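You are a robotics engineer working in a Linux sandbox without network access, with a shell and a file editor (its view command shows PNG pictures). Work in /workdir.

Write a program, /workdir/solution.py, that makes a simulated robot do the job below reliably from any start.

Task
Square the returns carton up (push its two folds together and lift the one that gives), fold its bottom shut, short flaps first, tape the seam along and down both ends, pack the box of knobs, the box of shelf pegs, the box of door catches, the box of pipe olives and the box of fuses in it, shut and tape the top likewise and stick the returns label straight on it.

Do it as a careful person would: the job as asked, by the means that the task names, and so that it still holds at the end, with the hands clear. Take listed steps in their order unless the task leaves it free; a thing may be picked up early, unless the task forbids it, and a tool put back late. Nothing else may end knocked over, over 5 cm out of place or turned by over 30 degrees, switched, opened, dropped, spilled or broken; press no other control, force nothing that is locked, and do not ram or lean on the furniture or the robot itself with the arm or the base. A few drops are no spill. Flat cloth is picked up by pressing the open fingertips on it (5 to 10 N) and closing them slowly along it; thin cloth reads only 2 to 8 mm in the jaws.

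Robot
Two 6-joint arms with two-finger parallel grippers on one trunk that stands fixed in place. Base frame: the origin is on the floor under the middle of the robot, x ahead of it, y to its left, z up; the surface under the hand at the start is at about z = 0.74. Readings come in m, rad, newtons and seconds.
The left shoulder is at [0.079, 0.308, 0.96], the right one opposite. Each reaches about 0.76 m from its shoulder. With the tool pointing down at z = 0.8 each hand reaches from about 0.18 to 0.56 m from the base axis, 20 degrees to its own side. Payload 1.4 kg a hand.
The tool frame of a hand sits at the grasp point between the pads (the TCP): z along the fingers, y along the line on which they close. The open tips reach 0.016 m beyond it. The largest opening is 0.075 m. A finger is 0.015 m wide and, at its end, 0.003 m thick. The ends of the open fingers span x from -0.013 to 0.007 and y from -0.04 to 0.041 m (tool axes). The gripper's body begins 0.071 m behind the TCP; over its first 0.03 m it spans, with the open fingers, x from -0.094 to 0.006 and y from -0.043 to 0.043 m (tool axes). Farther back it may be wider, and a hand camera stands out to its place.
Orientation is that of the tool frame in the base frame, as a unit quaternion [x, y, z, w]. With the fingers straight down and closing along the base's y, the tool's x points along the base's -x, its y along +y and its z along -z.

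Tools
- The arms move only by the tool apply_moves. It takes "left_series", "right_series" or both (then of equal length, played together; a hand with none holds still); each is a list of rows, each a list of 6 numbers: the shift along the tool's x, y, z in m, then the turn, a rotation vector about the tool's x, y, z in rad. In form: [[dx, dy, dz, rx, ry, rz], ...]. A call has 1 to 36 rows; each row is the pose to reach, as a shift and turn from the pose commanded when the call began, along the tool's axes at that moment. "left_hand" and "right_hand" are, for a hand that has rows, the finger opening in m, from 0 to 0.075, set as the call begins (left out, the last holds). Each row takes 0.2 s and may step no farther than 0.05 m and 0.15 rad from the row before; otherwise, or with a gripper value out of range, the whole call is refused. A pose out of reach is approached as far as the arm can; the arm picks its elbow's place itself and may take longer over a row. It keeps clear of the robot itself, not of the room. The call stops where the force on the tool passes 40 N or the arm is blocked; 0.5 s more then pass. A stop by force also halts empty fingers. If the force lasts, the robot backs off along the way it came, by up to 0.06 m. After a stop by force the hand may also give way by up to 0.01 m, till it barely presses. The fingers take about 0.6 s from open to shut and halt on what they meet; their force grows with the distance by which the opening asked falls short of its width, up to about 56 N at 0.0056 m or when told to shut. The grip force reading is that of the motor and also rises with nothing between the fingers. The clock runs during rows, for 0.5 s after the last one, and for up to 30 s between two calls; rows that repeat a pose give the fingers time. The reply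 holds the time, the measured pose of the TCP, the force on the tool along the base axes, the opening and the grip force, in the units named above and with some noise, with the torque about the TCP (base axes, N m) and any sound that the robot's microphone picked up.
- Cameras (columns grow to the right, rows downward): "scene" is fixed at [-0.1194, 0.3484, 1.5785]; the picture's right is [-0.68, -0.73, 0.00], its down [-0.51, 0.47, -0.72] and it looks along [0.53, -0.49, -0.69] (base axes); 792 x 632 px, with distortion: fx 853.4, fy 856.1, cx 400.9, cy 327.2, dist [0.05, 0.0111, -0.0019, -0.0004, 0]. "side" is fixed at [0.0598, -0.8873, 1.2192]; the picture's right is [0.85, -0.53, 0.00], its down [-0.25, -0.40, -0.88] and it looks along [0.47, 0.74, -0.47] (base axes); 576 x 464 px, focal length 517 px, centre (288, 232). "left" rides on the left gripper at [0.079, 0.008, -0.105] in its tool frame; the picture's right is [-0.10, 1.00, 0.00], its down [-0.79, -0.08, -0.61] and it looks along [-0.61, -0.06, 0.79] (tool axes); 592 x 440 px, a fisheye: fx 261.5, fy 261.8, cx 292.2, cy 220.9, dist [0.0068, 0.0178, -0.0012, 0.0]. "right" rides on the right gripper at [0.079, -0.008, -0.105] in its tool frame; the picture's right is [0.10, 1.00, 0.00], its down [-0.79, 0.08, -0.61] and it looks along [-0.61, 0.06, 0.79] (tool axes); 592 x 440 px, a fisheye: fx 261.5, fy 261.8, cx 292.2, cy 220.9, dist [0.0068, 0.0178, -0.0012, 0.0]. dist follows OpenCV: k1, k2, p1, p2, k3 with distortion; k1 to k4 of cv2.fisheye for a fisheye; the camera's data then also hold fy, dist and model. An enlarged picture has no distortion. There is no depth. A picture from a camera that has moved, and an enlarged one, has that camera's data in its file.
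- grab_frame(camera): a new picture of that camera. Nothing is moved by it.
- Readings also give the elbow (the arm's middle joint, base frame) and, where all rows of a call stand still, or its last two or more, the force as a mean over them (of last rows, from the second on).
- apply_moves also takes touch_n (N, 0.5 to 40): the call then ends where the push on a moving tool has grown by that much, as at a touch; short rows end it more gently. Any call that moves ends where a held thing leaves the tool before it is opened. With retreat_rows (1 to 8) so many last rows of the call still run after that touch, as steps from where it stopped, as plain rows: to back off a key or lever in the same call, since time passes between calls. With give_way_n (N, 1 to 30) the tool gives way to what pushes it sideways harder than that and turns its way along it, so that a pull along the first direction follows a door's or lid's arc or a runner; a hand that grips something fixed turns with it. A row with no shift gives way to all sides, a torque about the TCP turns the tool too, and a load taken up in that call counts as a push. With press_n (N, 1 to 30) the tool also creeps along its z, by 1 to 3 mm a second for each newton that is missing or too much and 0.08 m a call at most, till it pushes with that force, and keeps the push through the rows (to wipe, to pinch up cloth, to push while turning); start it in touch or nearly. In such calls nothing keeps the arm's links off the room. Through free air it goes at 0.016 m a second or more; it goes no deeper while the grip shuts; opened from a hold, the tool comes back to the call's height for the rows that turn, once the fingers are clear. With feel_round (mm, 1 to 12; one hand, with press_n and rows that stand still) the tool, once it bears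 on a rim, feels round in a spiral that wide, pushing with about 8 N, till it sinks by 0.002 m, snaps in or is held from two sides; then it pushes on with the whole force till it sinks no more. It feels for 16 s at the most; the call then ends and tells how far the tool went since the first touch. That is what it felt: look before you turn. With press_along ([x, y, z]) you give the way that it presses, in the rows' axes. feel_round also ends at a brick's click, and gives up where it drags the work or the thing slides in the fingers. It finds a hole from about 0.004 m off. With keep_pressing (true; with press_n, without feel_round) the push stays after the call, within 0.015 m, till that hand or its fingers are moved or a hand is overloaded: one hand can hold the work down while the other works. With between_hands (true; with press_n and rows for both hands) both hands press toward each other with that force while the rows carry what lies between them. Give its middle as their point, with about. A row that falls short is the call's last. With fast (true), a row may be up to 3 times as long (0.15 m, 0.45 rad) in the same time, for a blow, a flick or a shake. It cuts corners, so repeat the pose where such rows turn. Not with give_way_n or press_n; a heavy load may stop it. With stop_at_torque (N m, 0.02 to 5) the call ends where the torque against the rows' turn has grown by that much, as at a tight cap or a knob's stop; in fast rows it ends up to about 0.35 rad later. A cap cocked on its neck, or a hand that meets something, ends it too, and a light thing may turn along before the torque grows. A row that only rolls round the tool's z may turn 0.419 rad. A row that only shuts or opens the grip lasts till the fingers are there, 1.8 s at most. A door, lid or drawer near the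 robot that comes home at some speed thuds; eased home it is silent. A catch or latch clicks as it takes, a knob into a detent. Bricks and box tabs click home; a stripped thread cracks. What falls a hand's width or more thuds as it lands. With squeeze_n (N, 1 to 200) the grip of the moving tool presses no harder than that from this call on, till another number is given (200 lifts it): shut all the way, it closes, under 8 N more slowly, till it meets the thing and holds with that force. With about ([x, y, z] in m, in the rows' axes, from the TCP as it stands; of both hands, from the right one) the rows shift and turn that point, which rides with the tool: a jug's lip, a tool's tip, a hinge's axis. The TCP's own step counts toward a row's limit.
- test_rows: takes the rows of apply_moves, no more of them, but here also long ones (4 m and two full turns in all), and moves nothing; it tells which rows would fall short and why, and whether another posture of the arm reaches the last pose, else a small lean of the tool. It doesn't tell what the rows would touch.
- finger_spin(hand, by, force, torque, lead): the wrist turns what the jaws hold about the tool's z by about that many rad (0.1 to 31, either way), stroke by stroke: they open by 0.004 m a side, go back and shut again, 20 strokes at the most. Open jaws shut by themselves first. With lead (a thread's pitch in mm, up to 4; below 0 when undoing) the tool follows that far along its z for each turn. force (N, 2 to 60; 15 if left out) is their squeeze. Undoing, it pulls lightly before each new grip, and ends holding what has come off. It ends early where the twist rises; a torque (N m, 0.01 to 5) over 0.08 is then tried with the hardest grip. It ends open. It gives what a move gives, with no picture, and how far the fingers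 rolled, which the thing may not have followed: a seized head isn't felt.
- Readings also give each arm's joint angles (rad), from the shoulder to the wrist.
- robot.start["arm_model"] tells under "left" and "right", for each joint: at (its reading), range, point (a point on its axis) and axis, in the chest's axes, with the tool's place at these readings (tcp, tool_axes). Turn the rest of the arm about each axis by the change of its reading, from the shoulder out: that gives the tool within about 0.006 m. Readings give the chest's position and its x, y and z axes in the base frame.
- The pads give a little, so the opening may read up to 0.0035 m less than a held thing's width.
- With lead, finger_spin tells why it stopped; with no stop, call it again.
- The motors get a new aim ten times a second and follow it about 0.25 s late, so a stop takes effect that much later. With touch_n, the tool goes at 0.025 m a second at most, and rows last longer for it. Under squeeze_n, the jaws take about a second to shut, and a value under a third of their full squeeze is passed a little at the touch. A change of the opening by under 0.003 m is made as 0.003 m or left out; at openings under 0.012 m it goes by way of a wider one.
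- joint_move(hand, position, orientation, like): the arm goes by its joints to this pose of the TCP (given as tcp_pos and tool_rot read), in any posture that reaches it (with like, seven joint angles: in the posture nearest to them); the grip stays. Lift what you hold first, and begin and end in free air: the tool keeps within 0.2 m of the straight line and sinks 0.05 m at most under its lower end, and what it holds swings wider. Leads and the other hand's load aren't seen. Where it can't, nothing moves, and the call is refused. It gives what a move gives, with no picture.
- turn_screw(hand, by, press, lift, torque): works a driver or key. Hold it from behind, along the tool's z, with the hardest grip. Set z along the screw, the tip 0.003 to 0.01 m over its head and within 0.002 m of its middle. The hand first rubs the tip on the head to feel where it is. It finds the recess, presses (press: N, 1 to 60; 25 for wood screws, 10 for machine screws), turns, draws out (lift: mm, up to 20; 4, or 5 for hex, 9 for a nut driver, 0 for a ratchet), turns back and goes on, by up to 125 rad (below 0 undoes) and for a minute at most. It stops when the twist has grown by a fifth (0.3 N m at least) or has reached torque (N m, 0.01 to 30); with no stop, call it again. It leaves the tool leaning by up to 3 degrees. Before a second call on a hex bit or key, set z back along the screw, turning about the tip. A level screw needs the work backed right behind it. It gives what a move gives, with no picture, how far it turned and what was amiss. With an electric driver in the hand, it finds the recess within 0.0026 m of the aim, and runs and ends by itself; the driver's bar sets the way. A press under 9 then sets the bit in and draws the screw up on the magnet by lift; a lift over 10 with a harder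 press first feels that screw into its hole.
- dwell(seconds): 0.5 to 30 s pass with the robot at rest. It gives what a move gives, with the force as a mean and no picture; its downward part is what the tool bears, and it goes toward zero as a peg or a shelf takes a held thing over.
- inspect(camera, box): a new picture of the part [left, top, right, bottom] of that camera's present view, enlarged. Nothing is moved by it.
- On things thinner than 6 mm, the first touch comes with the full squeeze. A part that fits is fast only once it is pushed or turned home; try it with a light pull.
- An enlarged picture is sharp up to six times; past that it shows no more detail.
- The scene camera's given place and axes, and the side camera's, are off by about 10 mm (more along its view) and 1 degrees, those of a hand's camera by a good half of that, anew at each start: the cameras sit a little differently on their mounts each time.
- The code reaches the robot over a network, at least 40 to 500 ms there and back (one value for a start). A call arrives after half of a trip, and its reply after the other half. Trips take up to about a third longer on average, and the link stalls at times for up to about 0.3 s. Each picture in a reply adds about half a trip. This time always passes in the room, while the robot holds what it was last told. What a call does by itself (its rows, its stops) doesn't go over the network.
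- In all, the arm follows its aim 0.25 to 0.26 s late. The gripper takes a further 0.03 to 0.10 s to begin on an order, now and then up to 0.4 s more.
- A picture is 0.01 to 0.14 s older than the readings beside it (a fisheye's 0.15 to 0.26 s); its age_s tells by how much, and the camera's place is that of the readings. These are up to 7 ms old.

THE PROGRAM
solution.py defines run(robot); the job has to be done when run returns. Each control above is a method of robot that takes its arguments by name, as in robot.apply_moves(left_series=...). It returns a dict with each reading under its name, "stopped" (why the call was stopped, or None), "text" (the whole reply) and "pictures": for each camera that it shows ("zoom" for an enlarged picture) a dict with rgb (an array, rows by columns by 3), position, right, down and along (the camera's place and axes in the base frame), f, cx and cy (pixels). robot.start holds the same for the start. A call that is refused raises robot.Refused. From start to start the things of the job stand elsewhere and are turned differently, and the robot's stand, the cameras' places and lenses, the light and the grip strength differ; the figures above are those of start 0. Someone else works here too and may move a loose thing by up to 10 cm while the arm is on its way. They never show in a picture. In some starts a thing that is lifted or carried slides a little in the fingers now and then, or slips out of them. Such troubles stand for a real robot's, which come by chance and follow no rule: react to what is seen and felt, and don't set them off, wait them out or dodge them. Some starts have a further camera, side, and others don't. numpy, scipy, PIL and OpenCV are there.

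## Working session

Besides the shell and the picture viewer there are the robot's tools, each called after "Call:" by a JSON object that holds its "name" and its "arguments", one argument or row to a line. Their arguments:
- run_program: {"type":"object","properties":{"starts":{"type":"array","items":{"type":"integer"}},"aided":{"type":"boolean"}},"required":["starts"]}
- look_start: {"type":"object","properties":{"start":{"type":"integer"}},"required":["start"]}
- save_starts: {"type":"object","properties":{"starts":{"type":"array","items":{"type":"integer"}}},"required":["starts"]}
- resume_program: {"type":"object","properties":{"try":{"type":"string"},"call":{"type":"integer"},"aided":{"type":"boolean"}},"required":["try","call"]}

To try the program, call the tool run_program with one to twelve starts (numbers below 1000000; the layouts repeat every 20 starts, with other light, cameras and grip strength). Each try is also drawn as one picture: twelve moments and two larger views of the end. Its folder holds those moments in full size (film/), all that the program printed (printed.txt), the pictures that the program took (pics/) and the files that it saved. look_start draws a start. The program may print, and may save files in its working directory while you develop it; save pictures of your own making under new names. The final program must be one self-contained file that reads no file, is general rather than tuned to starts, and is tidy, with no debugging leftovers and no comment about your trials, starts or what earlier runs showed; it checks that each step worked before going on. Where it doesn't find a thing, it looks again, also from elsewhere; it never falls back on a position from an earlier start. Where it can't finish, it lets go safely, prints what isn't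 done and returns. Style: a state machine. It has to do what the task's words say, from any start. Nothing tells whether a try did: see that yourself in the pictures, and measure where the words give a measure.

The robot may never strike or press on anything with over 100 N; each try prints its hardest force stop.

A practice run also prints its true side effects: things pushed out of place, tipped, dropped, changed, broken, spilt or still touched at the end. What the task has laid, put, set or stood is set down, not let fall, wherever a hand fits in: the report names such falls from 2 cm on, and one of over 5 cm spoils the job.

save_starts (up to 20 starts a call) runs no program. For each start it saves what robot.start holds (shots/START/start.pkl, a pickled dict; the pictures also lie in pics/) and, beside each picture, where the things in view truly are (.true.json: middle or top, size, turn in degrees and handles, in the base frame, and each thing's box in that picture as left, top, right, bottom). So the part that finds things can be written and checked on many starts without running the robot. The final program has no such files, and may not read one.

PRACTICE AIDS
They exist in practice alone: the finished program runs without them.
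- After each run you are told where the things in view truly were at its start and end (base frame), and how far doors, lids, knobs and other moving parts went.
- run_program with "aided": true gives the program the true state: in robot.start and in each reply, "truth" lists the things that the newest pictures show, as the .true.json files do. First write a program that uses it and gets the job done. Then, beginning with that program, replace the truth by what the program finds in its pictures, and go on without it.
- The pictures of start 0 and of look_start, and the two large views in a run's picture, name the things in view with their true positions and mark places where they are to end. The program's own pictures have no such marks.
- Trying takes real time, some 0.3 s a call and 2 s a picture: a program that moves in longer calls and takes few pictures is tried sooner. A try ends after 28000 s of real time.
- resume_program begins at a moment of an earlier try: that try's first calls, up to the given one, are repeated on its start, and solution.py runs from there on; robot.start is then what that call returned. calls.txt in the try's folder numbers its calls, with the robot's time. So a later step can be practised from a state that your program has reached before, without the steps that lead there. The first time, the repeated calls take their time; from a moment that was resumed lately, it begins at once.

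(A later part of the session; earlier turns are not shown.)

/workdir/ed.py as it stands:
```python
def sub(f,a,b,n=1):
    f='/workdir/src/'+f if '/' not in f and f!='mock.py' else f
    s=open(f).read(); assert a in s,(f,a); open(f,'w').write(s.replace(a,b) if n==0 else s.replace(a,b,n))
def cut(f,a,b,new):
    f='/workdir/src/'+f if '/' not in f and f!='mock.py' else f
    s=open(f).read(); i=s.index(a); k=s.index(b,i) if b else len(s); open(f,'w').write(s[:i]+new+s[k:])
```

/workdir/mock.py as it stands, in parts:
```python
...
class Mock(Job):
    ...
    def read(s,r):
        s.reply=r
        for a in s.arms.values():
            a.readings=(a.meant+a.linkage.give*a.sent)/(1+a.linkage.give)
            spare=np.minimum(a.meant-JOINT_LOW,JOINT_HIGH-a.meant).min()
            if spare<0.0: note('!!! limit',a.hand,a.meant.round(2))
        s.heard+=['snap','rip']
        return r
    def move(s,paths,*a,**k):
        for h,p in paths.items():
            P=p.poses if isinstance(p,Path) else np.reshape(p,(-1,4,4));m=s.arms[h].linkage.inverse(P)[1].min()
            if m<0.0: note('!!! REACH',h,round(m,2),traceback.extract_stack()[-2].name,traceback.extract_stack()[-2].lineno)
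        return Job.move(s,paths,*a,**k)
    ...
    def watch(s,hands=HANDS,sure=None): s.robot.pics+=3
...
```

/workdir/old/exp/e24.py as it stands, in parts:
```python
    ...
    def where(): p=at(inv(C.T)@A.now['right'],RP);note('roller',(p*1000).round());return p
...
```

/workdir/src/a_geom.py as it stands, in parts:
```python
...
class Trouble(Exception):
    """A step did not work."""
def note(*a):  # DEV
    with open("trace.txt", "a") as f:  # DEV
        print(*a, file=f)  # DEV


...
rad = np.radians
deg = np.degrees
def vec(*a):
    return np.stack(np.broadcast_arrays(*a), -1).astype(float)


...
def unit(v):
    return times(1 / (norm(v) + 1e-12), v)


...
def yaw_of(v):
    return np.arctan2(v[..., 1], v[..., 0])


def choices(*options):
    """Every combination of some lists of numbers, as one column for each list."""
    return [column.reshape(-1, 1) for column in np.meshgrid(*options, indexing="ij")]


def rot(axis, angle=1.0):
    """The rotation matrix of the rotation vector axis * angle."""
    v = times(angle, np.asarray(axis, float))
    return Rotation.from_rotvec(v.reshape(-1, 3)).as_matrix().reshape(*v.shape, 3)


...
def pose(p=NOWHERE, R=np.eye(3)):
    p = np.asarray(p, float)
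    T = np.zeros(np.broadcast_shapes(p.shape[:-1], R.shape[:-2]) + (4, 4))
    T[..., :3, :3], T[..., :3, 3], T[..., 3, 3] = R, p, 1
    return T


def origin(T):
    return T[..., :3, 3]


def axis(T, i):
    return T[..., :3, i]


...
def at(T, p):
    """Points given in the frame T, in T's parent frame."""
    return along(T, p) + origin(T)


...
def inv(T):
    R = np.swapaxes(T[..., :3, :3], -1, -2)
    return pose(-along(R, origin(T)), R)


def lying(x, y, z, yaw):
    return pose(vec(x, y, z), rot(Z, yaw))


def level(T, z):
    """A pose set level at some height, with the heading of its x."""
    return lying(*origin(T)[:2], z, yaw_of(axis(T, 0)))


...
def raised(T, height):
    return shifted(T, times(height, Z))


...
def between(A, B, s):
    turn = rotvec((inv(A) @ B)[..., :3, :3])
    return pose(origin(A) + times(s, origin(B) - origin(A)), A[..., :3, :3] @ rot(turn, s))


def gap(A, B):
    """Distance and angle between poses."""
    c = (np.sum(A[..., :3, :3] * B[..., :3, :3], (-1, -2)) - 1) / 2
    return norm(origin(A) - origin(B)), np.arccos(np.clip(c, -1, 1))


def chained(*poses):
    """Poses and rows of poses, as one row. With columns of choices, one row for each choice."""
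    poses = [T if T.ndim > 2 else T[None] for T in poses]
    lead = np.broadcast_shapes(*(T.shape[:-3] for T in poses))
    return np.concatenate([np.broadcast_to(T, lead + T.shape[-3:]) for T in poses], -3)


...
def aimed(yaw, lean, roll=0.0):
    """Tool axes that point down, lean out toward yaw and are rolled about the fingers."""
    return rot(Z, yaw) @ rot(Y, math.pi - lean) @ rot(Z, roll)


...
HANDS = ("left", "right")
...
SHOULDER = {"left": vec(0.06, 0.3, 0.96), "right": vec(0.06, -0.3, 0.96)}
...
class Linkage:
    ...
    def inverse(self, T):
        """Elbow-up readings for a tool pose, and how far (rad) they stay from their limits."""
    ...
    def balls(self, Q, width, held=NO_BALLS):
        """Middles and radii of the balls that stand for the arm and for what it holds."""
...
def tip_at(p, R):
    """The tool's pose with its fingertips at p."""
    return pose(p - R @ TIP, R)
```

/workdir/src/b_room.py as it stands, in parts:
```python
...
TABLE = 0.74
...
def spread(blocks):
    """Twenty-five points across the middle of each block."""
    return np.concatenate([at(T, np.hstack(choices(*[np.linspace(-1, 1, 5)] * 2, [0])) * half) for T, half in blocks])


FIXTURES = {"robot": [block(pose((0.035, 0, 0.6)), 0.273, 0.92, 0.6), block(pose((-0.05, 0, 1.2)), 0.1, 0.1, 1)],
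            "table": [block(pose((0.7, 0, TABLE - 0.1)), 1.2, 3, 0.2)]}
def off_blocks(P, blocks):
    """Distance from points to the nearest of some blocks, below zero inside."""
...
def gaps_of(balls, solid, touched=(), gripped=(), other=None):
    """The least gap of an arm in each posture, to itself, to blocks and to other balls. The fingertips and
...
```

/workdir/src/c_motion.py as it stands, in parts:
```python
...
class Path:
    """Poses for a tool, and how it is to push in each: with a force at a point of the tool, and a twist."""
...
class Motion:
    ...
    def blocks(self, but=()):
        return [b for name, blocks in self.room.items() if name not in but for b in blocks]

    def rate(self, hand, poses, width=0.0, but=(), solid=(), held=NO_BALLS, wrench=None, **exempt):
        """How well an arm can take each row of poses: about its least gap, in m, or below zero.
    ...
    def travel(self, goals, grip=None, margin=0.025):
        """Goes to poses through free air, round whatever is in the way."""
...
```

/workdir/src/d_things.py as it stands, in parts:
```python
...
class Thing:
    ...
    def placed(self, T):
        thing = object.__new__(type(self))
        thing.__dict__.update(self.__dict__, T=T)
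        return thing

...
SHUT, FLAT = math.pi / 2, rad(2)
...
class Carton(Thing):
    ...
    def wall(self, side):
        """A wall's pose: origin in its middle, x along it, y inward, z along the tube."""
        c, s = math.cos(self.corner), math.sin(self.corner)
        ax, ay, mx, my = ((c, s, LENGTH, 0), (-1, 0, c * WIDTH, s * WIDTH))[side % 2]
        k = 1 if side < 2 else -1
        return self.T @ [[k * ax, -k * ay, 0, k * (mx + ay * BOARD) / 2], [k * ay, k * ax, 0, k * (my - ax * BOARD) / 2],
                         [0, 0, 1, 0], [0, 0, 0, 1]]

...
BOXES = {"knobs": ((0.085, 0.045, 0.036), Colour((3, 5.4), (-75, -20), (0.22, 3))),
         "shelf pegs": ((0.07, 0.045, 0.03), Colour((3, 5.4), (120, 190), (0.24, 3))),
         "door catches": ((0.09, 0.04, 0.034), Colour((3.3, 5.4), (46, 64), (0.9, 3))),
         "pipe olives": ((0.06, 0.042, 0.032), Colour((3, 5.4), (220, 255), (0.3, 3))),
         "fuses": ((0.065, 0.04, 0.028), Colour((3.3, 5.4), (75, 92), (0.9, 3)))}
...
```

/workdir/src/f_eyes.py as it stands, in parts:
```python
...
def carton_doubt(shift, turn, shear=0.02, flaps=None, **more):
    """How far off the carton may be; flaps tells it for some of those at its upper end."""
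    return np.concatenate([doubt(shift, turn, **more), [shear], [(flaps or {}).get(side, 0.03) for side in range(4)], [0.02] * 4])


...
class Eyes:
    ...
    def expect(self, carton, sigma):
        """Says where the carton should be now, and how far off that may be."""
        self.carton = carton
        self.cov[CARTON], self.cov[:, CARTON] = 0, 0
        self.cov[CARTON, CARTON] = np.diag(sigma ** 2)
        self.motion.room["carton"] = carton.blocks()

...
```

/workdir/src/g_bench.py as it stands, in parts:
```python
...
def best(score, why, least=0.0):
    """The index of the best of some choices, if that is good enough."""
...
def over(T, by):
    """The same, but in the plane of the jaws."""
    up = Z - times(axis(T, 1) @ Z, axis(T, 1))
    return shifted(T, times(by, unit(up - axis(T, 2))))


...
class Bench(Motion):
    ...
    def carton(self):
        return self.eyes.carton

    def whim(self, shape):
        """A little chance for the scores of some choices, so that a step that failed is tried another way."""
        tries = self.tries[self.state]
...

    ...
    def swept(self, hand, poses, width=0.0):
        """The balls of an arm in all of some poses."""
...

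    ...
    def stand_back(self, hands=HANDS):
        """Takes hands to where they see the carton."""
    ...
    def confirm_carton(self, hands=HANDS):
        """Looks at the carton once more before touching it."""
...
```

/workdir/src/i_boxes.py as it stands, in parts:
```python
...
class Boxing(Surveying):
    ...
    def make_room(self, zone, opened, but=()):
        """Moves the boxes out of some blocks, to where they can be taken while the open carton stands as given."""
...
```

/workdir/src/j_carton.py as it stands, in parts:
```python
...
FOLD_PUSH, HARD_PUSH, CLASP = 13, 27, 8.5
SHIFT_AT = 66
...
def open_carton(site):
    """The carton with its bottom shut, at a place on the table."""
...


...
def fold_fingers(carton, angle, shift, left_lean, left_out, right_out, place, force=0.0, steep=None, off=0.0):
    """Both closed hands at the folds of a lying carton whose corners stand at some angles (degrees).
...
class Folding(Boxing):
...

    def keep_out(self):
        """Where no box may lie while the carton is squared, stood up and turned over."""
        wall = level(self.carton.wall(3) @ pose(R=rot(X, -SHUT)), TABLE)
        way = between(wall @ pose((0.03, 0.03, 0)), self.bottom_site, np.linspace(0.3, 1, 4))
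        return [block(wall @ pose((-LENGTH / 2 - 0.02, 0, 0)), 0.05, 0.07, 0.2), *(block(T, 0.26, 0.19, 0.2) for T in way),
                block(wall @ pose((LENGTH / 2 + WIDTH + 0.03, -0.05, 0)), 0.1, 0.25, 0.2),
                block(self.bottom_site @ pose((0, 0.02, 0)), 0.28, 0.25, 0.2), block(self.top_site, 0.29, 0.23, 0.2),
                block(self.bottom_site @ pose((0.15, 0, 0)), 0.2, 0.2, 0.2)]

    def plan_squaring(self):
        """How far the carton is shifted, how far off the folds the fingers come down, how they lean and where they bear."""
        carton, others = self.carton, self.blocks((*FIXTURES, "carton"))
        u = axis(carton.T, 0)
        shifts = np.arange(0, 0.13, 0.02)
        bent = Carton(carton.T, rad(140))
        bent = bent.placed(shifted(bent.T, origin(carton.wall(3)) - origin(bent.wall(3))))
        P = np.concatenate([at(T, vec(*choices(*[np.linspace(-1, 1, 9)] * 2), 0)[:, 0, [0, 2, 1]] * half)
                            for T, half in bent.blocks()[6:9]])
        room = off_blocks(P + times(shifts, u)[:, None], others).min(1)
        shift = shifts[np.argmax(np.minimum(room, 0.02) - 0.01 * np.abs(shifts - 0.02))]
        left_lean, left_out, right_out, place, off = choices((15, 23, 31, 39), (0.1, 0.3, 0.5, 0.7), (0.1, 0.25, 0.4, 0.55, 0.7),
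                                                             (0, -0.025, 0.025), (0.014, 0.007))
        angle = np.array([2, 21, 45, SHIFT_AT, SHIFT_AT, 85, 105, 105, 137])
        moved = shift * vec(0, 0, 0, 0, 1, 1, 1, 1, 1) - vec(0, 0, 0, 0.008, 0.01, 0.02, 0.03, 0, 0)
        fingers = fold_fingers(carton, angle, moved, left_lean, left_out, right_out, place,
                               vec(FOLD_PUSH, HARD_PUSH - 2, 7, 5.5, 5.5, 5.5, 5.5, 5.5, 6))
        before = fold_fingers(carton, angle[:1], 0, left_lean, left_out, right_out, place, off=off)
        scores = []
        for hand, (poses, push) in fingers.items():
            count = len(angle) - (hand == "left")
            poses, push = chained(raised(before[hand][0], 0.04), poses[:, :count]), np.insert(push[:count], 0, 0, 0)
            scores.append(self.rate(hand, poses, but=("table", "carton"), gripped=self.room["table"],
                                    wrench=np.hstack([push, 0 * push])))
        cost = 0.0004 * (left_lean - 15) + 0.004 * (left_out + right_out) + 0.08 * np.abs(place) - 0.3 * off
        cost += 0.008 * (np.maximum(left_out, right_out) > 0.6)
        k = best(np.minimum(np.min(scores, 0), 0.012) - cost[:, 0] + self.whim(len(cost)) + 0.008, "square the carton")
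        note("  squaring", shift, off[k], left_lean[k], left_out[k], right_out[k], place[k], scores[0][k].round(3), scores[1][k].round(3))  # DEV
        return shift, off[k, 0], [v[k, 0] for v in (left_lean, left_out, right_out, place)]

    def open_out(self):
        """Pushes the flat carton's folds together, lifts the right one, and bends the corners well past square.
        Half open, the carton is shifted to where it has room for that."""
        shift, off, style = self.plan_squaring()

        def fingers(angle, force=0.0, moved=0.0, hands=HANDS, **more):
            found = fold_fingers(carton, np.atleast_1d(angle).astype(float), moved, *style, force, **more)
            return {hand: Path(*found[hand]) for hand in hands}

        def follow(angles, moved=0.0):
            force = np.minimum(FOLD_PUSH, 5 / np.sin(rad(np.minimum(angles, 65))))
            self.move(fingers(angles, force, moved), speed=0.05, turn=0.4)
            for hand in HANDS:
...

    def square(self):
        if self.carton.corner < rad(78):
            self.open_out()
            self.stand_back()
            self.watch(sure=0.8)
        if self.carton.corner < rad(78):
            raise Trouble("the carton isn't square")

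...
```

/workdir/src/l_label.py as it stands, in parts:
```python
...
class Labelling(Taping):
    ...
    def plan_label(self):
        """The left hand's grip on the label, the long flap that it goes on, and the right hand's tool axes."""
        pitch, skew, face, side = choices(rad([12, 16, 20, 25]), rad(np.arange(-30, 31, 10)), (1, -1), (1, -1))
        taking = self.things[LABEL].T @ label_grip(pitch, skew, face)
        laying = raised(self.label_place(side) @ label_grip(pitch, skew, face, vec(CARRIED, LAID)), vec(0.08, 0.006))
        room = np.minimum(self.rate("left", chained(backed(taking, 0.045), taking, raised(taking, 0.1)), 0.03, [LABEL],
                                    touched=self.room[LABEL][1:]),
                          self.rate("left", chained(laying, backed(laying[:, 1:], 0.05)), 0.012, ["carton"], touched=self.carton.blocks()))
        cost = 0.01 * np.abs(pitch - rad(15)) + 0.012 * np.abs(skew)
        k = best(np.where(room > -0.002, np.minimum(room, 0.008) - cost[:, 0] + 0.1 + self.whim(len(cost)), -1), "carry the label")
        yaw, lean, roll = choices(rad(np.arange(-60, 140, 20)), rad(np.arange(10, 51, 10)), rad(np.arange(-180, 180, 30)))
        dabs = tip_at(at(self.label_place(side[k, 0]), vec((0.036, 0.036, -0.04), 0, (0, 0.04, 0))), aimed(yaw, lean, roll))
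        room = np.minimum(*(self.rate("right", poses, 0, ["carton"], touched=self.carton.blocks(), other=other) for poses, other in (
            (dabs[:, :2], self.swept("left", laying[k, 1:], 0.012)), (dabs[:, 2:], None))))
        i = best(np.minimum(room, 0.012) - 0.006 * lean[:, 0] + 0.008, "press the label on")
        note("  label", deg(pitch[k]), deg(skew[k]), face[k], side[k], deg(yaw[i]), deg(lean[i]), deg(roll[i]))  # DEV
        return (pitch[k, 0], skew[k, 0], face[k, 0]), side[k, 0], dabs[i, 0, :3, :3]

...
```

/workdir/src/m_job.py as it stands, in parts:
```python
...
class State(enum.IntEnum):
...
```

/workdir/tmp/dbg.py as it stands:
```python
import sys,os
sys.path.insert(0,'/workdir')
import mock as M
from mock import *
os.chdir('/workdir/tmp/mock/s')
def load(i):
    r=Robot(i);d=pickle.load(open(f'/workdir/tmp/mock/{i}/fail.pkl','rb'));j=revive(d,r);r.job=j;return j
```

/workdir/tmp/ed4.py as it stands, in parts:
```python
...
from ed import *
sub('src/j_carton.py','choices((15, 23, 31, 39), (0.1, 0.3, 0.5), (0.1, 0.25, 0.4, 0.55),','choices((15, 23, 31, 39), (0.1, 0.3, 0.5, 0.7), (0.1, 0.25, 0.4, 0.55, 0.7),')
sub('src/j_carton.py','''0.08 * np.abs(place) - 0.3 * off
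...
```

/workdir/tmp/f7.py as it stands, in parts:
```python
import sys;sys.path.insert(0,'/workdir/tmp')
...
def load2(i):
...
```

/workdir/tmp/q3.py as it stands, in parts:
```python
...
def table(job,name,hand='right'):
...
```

```bash
cd /workdir; ./py tmp/f7.py 121 201 208 214; for i in 121 152 201 208 214; do grep "plan square\|squaring" tmp/mock/$i/trace.txt | tr '\n' ';'; echo; done; cat > tmp/sq2.py <<'E'
import sys;sys.path.insert(0,'/workdir/tmp')
from f7 import *
for i in map(int,sys.argv[1:]):
  j=load2(i);c=j.carton;print(i,origin(c.wall(3)).round(3),deg(yaw_of(axis(c.T,0))).round())
  left_lean, left_out, right_out, place, off = choices((15, 23, 31, 39), (-0.1,0.1, 0.3, 0.5,0.7), (-0.1,0.1, 0.25, 0.4, 0.55,0.7),(0, -0.025, 0.025), (0.014, 0.007))
  angle = np.array([2, 21, 45, SHIFT_AT, SHIFT_AT, 85, 105, 105, 137])
  for shift in (0.02,):
    moved = shift * vec(0, 0, 0, 0, 1, 1, 1, 1, 1) - vec(0, 0, 0, 0.008, 0.01, 0.02, 0.03, 0, 0)
    fingers = fold_fingers(c, angle, moved, left_lean, left_out, right_out, place,vec(FOLD_PUSH, HARD_PUSH - 2, 7, 5.5, 5.5, 5.5, 5.5, 5.5, 6))
    before = fold_fingers(c, angle[:1], 0, left_lean, left_out, right_out, place, off=off)
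    for hand, (poses, push) in fingers.items():
        count = len(angle) - (hand == "left")
        poses, push = chained(raised(before[hand][0], 0.04), poses[:, :count]), np.insert(push[:count], 0, 0, 0)
        w=np.hstack([push, 0 * push])
        s=j.rate(hand, poses, but=("table", "carton"), gripped=j.room["table"],wrench=w);k=s.argmax()
        print(' ',hand,s[k].round(3),left_lean[k],left_out[k],right_out[k],place[k],off[k],origin(poses[k,1]).round(2),[round(float(j.rate(hand,poses[k:k+1,m:m+1],but=("table", "carton"), gripped=j.room["table"],wrench=w[m:m+1])[0]),3) for m in range(len(w))],j.arms[hand].linkage.inverse(poses[k,1])[0].round(2),{n:round(float(gaps_of(j.arms[hand].balls(j.arms[hand].linkage.inverse(poses[k])[0],0),b).min()),3) for n,b in j.room.items() if n not in('table','carton') and gaps_of(j.arms[hand].balls(j.arms[hand].linkage.inverse(poses[k])[0],0),b).min()<0.003})
E
./py tmp/sq2.py 121 201 208 214
```

```text
121 SQUARE front 0.37 {'door catches': ([0.6, 0.18], [0.553, 0.722]), 'fuses': ([0.44, -0.86], [1.221, 0.677])}
201 SQUARE front 0.363 {'pipe olives': ([0.593, 0.12], [0.563, 0.679]), 'fuses': ([0.693, -0.32], [0.886, 0.634])}
208 SQUARE front 0.265 {}
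214 SQUARE front 0.318 {'door catches': ([0.388, -0.817], [1.165, 0.613])}
  plan square the carton: -0.0037 (0 of 480);  plan square the carton: -0.0020 (0 of 480);  plan square the carton: -0.0021 (0 of 480);  plan square the carton: 0.0016 (2 of 480);  squaring 0.02 [0.007] [23] [0.7] [0.7] [-0.025] 0.006 0.005;
  plan square the carton: -0.0001 (0 of 480);  plan square the carton: 0.0016 (2 of 480);  squaring 0.02 [0.014] [15] [0.5] [0.7] [-0.025] 0.002 0.002;
  plan square the carton: -1.4135 (0 of 480);  plan square the carton: -1.4125 (0 of 480);  plan square the carton: -1.4107 (0 of 480);  plan square the carton: -1.4089 (0 of 480);
  plan square the carton: -0.0034 (0 of 480);  plan square the carton: -0.0019 (0 of 480);  plan square the carton: -0.0015 (0 of 480);  plan square the carton: 0.0004 (1 of 480);  squaring 0.12 [0.007] [23] [0.5] [0.7] [0.] 0.002 0.002;
  plan square the carton: -2.1166 (0 of 480);  plan square the carton: -2.1163 (0 of 480);  plan square the carton: -2.1149 (0 of 480);  plan square the carton: -2.1125 (0 of 480);
121 [ 0.518 -0.323  0.742] -76.0
  left 0.04 [39] [0.5] [-0.1] [-0.025] [0.014] [ 0.45 -0.2   0.75] [0.051, 0.04, 0.04, 0.04, 0.05, 0.04, 0.05, 0.048, 0.043] [-0.87  1.17  1.14  0.06 -0.15 -1.15] {}
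  right 0.005 [15] [-0.1] [0.7] [-0.025] [0.007] [ 0.56 -0.62  0.76] [0.006, 0.005, 0.035, 0.057, 0.078, 0.073, 0.091, 0.084, 0.088, 0.072] [-0.66  1.25  0.76  0.67 -0.49 -0.74] {}
201 [ 0.499 -0.324  0.742] -69.0
  left 0.042 [39] [0.3] [-0.1] [-0.025] [0.014] [ 0.42 -0.21  0.76] [0.053, 0.044, 0.044, 0.044, 0.052, 0.042, 0.053, 0.051, 0.046] [-0.9   1.14  1.17  0.13 -0.1  -1.27] {}
  right -1.406 [15] [-0.1] [0.7] [-0.025] [0.007] [ 0.58 -0.61  0.76] [-1.406, -1.114, 0.022, 0.05, 0.077, 0.071, 0.093, 0.078, 0.083, 0.062] [-0.64  1.51  0.23  1.   -0.53 -0.85] {}
208 [ 0.512 -0.197  0.742] -66.0
  left 0.043 [23] [0.1] [-0.1] [0.] [0.014] [ 0.46 -0.08  0.76] [0.051, 0.045, 0.045, 0.045, 0.048, 0.047, 0.047, 0.044, 0.043] [-0.65  1.06  1.18  0.52  0.1  -1.24] {}
  right 0.002 [15] [-0.1] [0.7] [0.] [0.007] [ 0.63 -0.47  0.76] [0.003, 0.008, 0.029, 0.048, 0.068, 0.064, 0.079, 0.089, 0.087, 0.079] [-0.38  1.31  0.64  0.73 -0.46 -0.64] {}
214 [ 0.539 -0.325  0.742] -109.0
  left -1.106 [39] [0.7] [-0.1] [-0.025] [0.014] [ 0.55 -0.19  0.75] [0.003, -0.996, -0.996, -0.996, 0.003, -1.106, 0.003, 0.01, -0.973] [-0.69  1.56  0.34  0.33  0.31 -0.67] {}
  right 0.045 [15] [-0.1] [0.55] [-0.025] [0.014] [ 0.42 -0.59  0.76] [0.052, 0.045, 0.054, 0.078, 0.082, 0.082, 0.072, 0.06, 0.062, 0.053] [-0.7   0.78  1.71  0.22 -0.2  -0.3 ] {}
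```

View /workdir/tmp/a.png

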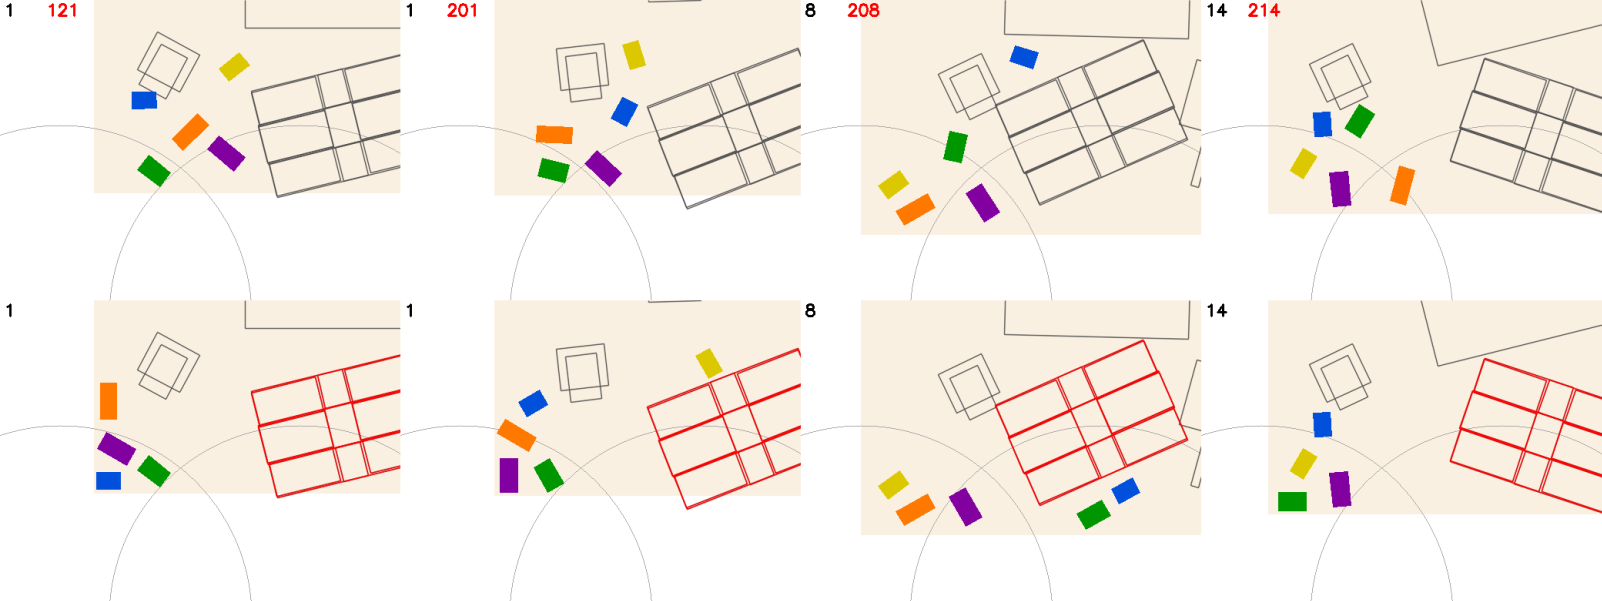

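```bash
cd /workdir; cat > tmp/ed6.py <<'E'
import sys;sys.path.insert(0,'/workdir')
from ed import *
F='src/j_carton.py'
sub(F,'''FOLD_PUSH, HARD_PUSH''','''FLAT_SITE = lying(0.44, -0.2, TABLE, rad(-87))
FOLD_PUSH, HARD_PUSH''')
sub(F,'''    def keep_out(self):
        """Where no box may lie while the carton is squared, stood up and turned over."""
        wall = level(self.carton.wall(3) @ pose(R=rot(X, -SHUT)), TABLE)
''','''    def footing(self):
        """A frame on the table, under the middle of the wall that the carton lies on."""
        return level(self.carton.wall(3) @ pose(R=rot(X, -SHUT)), TABLE)

    def keep_out(self):
        """Where no box may lie while the carton is squared, stood up and turned over."""
        wall = self.footing()
''')
s=open(F).read()
print(s[s.index('        k = best(np.minimum(np.min(scores, 0), 0.012)'):s.index('    def open_out')])
E
./py tmp/ed6.py; cat tmp/mix2a.txt tmp/mix2b.txt | grep -c "packed,\|gave up"; cat tmp/mix2a.txt tmp/mix2b.txt | awk '/^[0-9]+ /{n=$1} /While/{m=$0} /gave up/{print n,m}' | cut -c1-150
```

```text
        k = best(np.minimum(np.min(scores, 0), 0.012) - cost[:, 0] + self.whim(len(cost)) + 0.008, "square the carton")
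        note("  squaring", shift, off[k], left_lean[k], left_out[k], right_out[k], place[k], scores[0][k].round(3), scores[1][k].round(3))  # DEV
        return shift, off[k, 0], [v[k, 0] for v in (left_lean, left_out, right_out, place)]


88
141 While trying to make room for the carton: there is no way to move the fuses aside.
152 While trying to peel the label off: the arms can't carry the label.
154 While trying to square the carton up: the arms can't square the carton.
161 While trying to tape the bottom: the arms can't tape the carton where it stands.
192 While trying to peel the label off: the arms can't carry the label.
201 While trying to square the carton up: the arms can't square the carton.
202 While trying to peel the label off: the arms can't carry the label.
205 While trying to peel the label off: the arms can't carry the label.
211 While trying to tape the top: the arms can't tape the carton where it stands.
214 While trying to square the carton up: the arms can't square the carton.
```

```bash
cd /workdir; cat > tmp/ed7.py <<'E'
import sys;sys.path.insert(0,'/workdir')
from ed import *
F='src/j_carton.py'
sub(F,'FLAT_SITE = lying(0.44, -0.2, TABLE, rad(-87))\n','FLAT_SITES = (0.39, 0.48), (-0.26, -0.15), rad([-96, -78])\n')
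sub(F,'''        """How far the carton is shifted, how far off the folds the fingers come down, how they lean and where they bear."""''',
'''        """How well the arms can square the carton, how far it is shifted meanwhile, how far off the folds
        the fingers come down, how they lean and where they bear."""''')
sub(F,'''        k = best(np.minimum(np.min(scores, 0), 0.012) - cost[:, 0] + self.whim(len(cost)) + 0.008, "square the carton")
''','''        score = np.minimum(np.min(scores, 0), 0.012) - cost[:, 0] + self.whim(len(cost))
        k = int(np.argmax(score))
''')
sub(F,'''        note("  squaring", shift,''','''        note("  squaring", score[k].round(4), shift,''')
sub(F,'''        return shift, off[k, 0], [v[k, 0] for v in (left_lean, left_out, right_out, place)]
''','''        return score[k], shift, off[k, 0], [v[k, 0] for v in (left_lean, left_out, right_out, place)]

    def better_footing(self):
        """Where to take a flat carton that lies badly for the arms, or None."""
        here, fixed = self.footing(), self.blocks((*FIXTURES, "carton", *BOXES))
        if origin(here)[0] > 0.355 and self.plan_squaring()[0] > 0.002:
            return None
        steps = np.hstack(choices(*[np.linspace(-0.12, 0.12, 13)] * 2, rad(np.arange(-30, 31, 6))))
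        there, weights = steps + (*origin(here)[:2], yaw_of(axis(here, 0))), (1, 1, 0.25)
        places, outline = lying(there[:, 0], there[:, 1], TABLE, there[:, 2]), at(inv(here), spread(self.carton.blocks()))
        now, midway, room = (off_blocks(at(T[:, None], outline), fixed).min(1) for T in (here[None], between(here, places, 0.5), places))
        cost = (np.abs(there - np.clip(there, *np.transpose(FLAT_SITES))) + 0.3 * np.abs(steps)) @ weights
        free = (np.minimum(midway, room) > min(now[0] - 0.002, 0.015)) & (there[:, 0] > min(self.table[0][0] + 0.1, origin(here)[0] - 0.001))
        k = int(np.argmin(np.where(free, cost, 1)))
        return places[k] if np.abs(steps[k]) @ weights > 0.015 else None

    def tow_carton(self, goal):
        """Slides the flat carton to another footing, under two fingertips that press on it."""
        def tips(hand):
            return tip_at(at(between(self.footing(), goal, np.linspace(0, 1, 6)), (spots[hand][0], 0, 0.011)), spots[hand][1])

        start, spots, other = self.footing(), {}, None
        way = between(start, goal, np.linspace(0, 1, 4))
        self.make_room([(T @ inv(start) @ B, half + 0.008) for T in way[1:] for B, half in self.carton.blocks()], open_carton(self.top_site))
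        for hand, places in (("left", (-0.08, -0.04)), ("right", (0.12, 0.17, 0.22))):
            place, turn, lean, roll = choices(places, rad([-20, 0, 20]), rad(np.arange(15, 66, 10)), rad([0, 90, -90]))
            points = at(way, vec(place, 0, 0.011))
            R = aimed(yaw_of(points[:, :1] - SHOULDER[hand]) + turn, lean, roll)
            poses = tip_at(points, R)
            room = self.rate(hand, chained(poses, raised(poses[:, [0, -1]], 0.05)), but=["carton"], other=other)
            k = best(np.where(room > 0.002, 0.1 + np.minimum(room, 0.008) - 0.003 * lean[:, 0] + 0.02 * np.abs(place[:, 0]), -1), "tow the carton")
            spots[hand], other = (place[k, 0], R[k, 0]), self.swept(hand, poses[k])
        note("  tow carton", origin(start).round(3), deg(yaw_of(axis(start, 0))).round(), origin(goal).round(3), deg(yaw_of(axis(goal, 0))).round(), [(p, R[:, 2].round(2), R[:, 0].round(2)) for p, R in spots.values()])  # DEV
        self.travel({hand: raised(tips(hand)[0], 0.05) for hand in HANDS}, dict.fromkeys(HANDS, 0))
        self.confirm_carton()
        ways = {hand: tips(hand) for hand in HANDS}
        self.move({hand: raised(poses[0], vec(0.012, -0.005)) for hand, poses in ways.items()}, speed=0.05)
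        self.move({hand: Path(poses[0], -4 * Z) for hand, poses in ways.items()}, speed=0.04, hold=1)
        self.move({hand: Path(poses[1:], 1.5 * unit(origin(poses[-1]) - origin(poses[0]) + 1e-6) - 4 * Z) for hand, poses in ways.items()},
                  speed=0.04, hold=1)
        self.move({hand: raised(arm.now, vec(0, 0.05)) for hand, arm in self.arms.items()})
        self.eyes.expect(self.carton.placed(goal @ inv(self.footing()) @ self.carton.T), carton_doubt(0.015, 0.08))
        self.stand_back()
        self.watch(sure=0.8)
        if gap(start, self.footing())[0] + 0.25 * gap(start, self.footing())[1] < 0.01:
            raise Trouble("the carton hasn't come along")
''')
sub(F,'''        shift, off, style = self.plan_squaring()
''','''        score, shift, off, style = self.plan_squaring()
        best(np.array([score + 0.008]), "square the carton")
''')
sub(F,'''    def square(self):
''','''    def square(self):
        goal = self.better_footing() if self.carton.corner < rad(10) and self.tries[self.state] % 4 < 2 else None
        if goal is not None:
            self.tow_carton(goal)
            return State.CLEAR
''')
sub('src/l_label.py','rad(np.arange(-30, 31, 10))','rad(np.arange(-50, 41, 10))')
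sub('src/l_label.py','cost = 0.01 * np.abs(pitch - rad(15)) + 0.012 * np.abs(skew)','cost = 0.01 * np.abs(pitch - rad(15)) + 0.012 * np.abs(skew) + 0.02 * np.maximum(np.abs(skew) - rad(30), 0)')
E
./py tmp/ed7.py; mkdir -p tmp/keep; export OMP_NUM_THREADS=1 OPENBLAS_NUM_THREADS=1; SEED=1 RETRY=1 STOP=BOTTOM_SHORT timeout 500 python3 mock.py 104 121 152 154 201 208 214 2>&1 | cut -c1-200;  for i in 104 121 152 154 201 208 214; do echo == $i; awk '/=== SQUARE/{p=1} p' tmp/mock/$i/trace.txt | grep "tow\|squaring\|shuttle\|plan stand\|!!!" | cut -c1-150; done
```

```text
104 While trying to stand it on end: an arm finds no free way.
stand > approach > travel
While trying to stand it on end: an arm finds no free way.
stand > approach > travel
While trying to stand it on end: an arm finds no free way.
stand > approach > travel
While trying to stand it on end: an arm finds no free way.
stand > approach > travel
gave up
121 152 154 201 208 214 
== 104
  squaring 0.0154 0.02 [0.014] [15] [0.1] [0.1] [0.] 0.033 0.041
  squaring 0.0154 0.02 [0.014] [15] [0.1] [0.1] [0.] 0.033 0.041
  plan stand the carton up: 0.0054 (6 of 12)
!!! TROUBLE STAND an arm finds no free way
  plan stand the carton up: 0.0065 (7 of 12)
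!!! TROUBLE STAND an arm finds no free way
  plan stand the carton up: 0.0078 (8 of 12)
!!! TROUBLE STAND an arm finds no free way
  plan stand the carton up: 0.0099 (8 of 12)
!!! TROUBLE STAND an arm finds no free way
== 121
  squaring -0.0117 0.02 [0.007] [23] [0.7] [0.7] [-0.025] 0.006 0.005
  plan tow the carton: 0.1068 (19 of 108)
  plan tow the carton: 0.1116 (135 of 162)
  tow carton [ 0.518 -0.323  0.74 ] -76.0 [ 0.478 -0.263  0.74 ] -82.0 [(np.float64(-0.08), array([ 0.23, -0.67, -0.71]), array([ 0.95,  0.32, -0.  ])
  squaring 0.0132 0.02 [0.014] [15] [0.5] [0.25] [0.] 0.026 0.015
  squaring 0.0132 0.02 [0.014] [15] [0.5] [0.25] [0.] 0.026 0.015
  plan stand the carton up: 0.0208 (9 of 12)
== 152
  squaring -0.0081 0.02 [0.014] [15] [0.5] [0.7] [-0.025] 0.002 0.002
  shuttle shelf pegs by right lean 0 skew 0 to [ 0.346 -0.64   0.755] -90.0
  plan tow the carton: 0.1078 (41 of 108)
  plan tow the carton: 0.1116 (113 of 162)
  tow carton [ 0.468 -0.329  0.74 ] -68.0 [ 0.468 -0.249  0.74 ] -80.0 [(np.float64(-0.08), array([ 0.32, -0.47, -0.82]), array([ 0.83,  0.56, -0.  ])
  shuttle shelf pegs by right lean 37 skew 0 to [ 0.686 -0.38   0.755] 0.0
  squaring 0.0148 0.02 [0.014] [15] [0.1] [0.25] [0.] 0.02 0.023
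  squaring 0.0148 0.02 [0.014] [15] [0.1] [0.25] [0.] 0.02 0.023
  plan stand the carton up: 0.0226 (12 of 12)
== 154
  squaring -1.4063 0.04 [0.007] [15] [0.1] [0.7] [-0.025] -1.233 -1.395
  shuttle door catches by left lean 50 skew 0 to [0.412 0.208 0.757] -150.0
  shuttle pipe olives by right lean 37 skew 0 to [ 0.372 -0.832  0.756] 120.0
  shuttle fuses by right lean 28 skew 0 to [0.472 0.028 0.754] 60.0
  plan tow the carton: 0.1083 (53 of 108)
  plan tow the carton: 0.1116 (136 of 162)
  tow carton [ 0.532 -0.241  0.74 ] -68.0 [ 0.472 -0.241  0.74 ] -80.0 [(np.float64(-0.08), array([ 0.17, -0.39, -0.91]), array([ 0.92,  0.4 , -0.  ])
  shuttle fuses by left lean 0 skew 0 to [0.552 0.188 0.754] 90.0
  squaring 0.0139 0.02 [0.014] [15] [0.1] [0.4] [0.] 0.012 0.03
  squaring 0.0139 0.02 [0.014] [15] [0.1] [0.4] [0.] 0.012 0.03
  plan stand the carton up: 0.0226 (12 of 12)
== 201
  squaring -1.4215 0.02 [0.007] [23] [0.3] [0.7] [-0.025] -1.143 -1.406
  plan tow the carton: 0.1068 (24 of 108)
  plan tow the carton: 0.1116 (136 of 162)
  tow carton [ 0.499 -0.324  0.74 ] -69.0 [ 0.479 -0.264  0.74 ] -81.0 [(np.float64(-0.08), array([ 0.42, -0.57, -0.71]), array([-0.8, -0.6, -0. ])), 
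  squaring 0.0126 0.02 [0.014] [15] [0.5] [0.4] [0.] 0.025 0.031
  squaring 0.0126 0.02 [0.014] [15] [0.5] [0.4] [0.] 0.025 0.031
  plan stand the carton up: 0.0226 (8 of 12)
== 208
  squaring -0.0114 0.12 [0.007] [23] [0.5] [0.7] [0.] 0.002 0.002
  shuttle shelf pegs by right lean 0 skew 0 to [ 0.295 -0.421  0.755] 90.0
  shuttle pipe olives by right lean 0 skew 0 to [ 0.315 -0.621  0.756] 150.0
  plan tow the carton: 0.1083 (65 of 108)
  plan tow the carton: 0.1116 (138 of 162)
  tow carton [ 0.512 -0.197  0.74 ] -66.0 [ 0.472 -0.197  0.74 ] -78.0 [(np.float64(-0.08), array([ 0.18, -0.38, -0.91]), array([ 0.91,  0.42, -0.  ])
  squaring 0.0083 0.12 [0.014] [15] [0.5] [0.55] [-0.025] 0.018 0.01
  squaring 0.0083 0.12 [0.014] [15] [0.5] [0.55] [-0.025] 0.018 0.01
  plan stand the carton up: 0.0247 (10 of 12)
== 214
  squaring -2.1246 0.1 [0.014] [39] [0.7] [0.1] [-0.025] -2.106 0.013
  plan tow the carton: 0.1033 (7 of 108)
  plan tow the carton: 0.1116 (134 of 162)
  tow carton [ 0.539 -0.325  0.74 ] -109.0 [ 0.479 -0.265  0.74 ] -97.0 [(np.float64(-0.08), array([ 0.61, -0.67, -0.42]), array([ 0.74,  0.68, -0.  ]
  squaring 0.0138 0.02 [0.014] [15] [0.5] [0.1] [0.] 0.021 0.013
  squaring 0.0138 0.02 [0.014] [15] [0.5] [0.1] [0.] 0.021 0.013
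  plan stand the carton up: 0.0255 (12 of 12)
```

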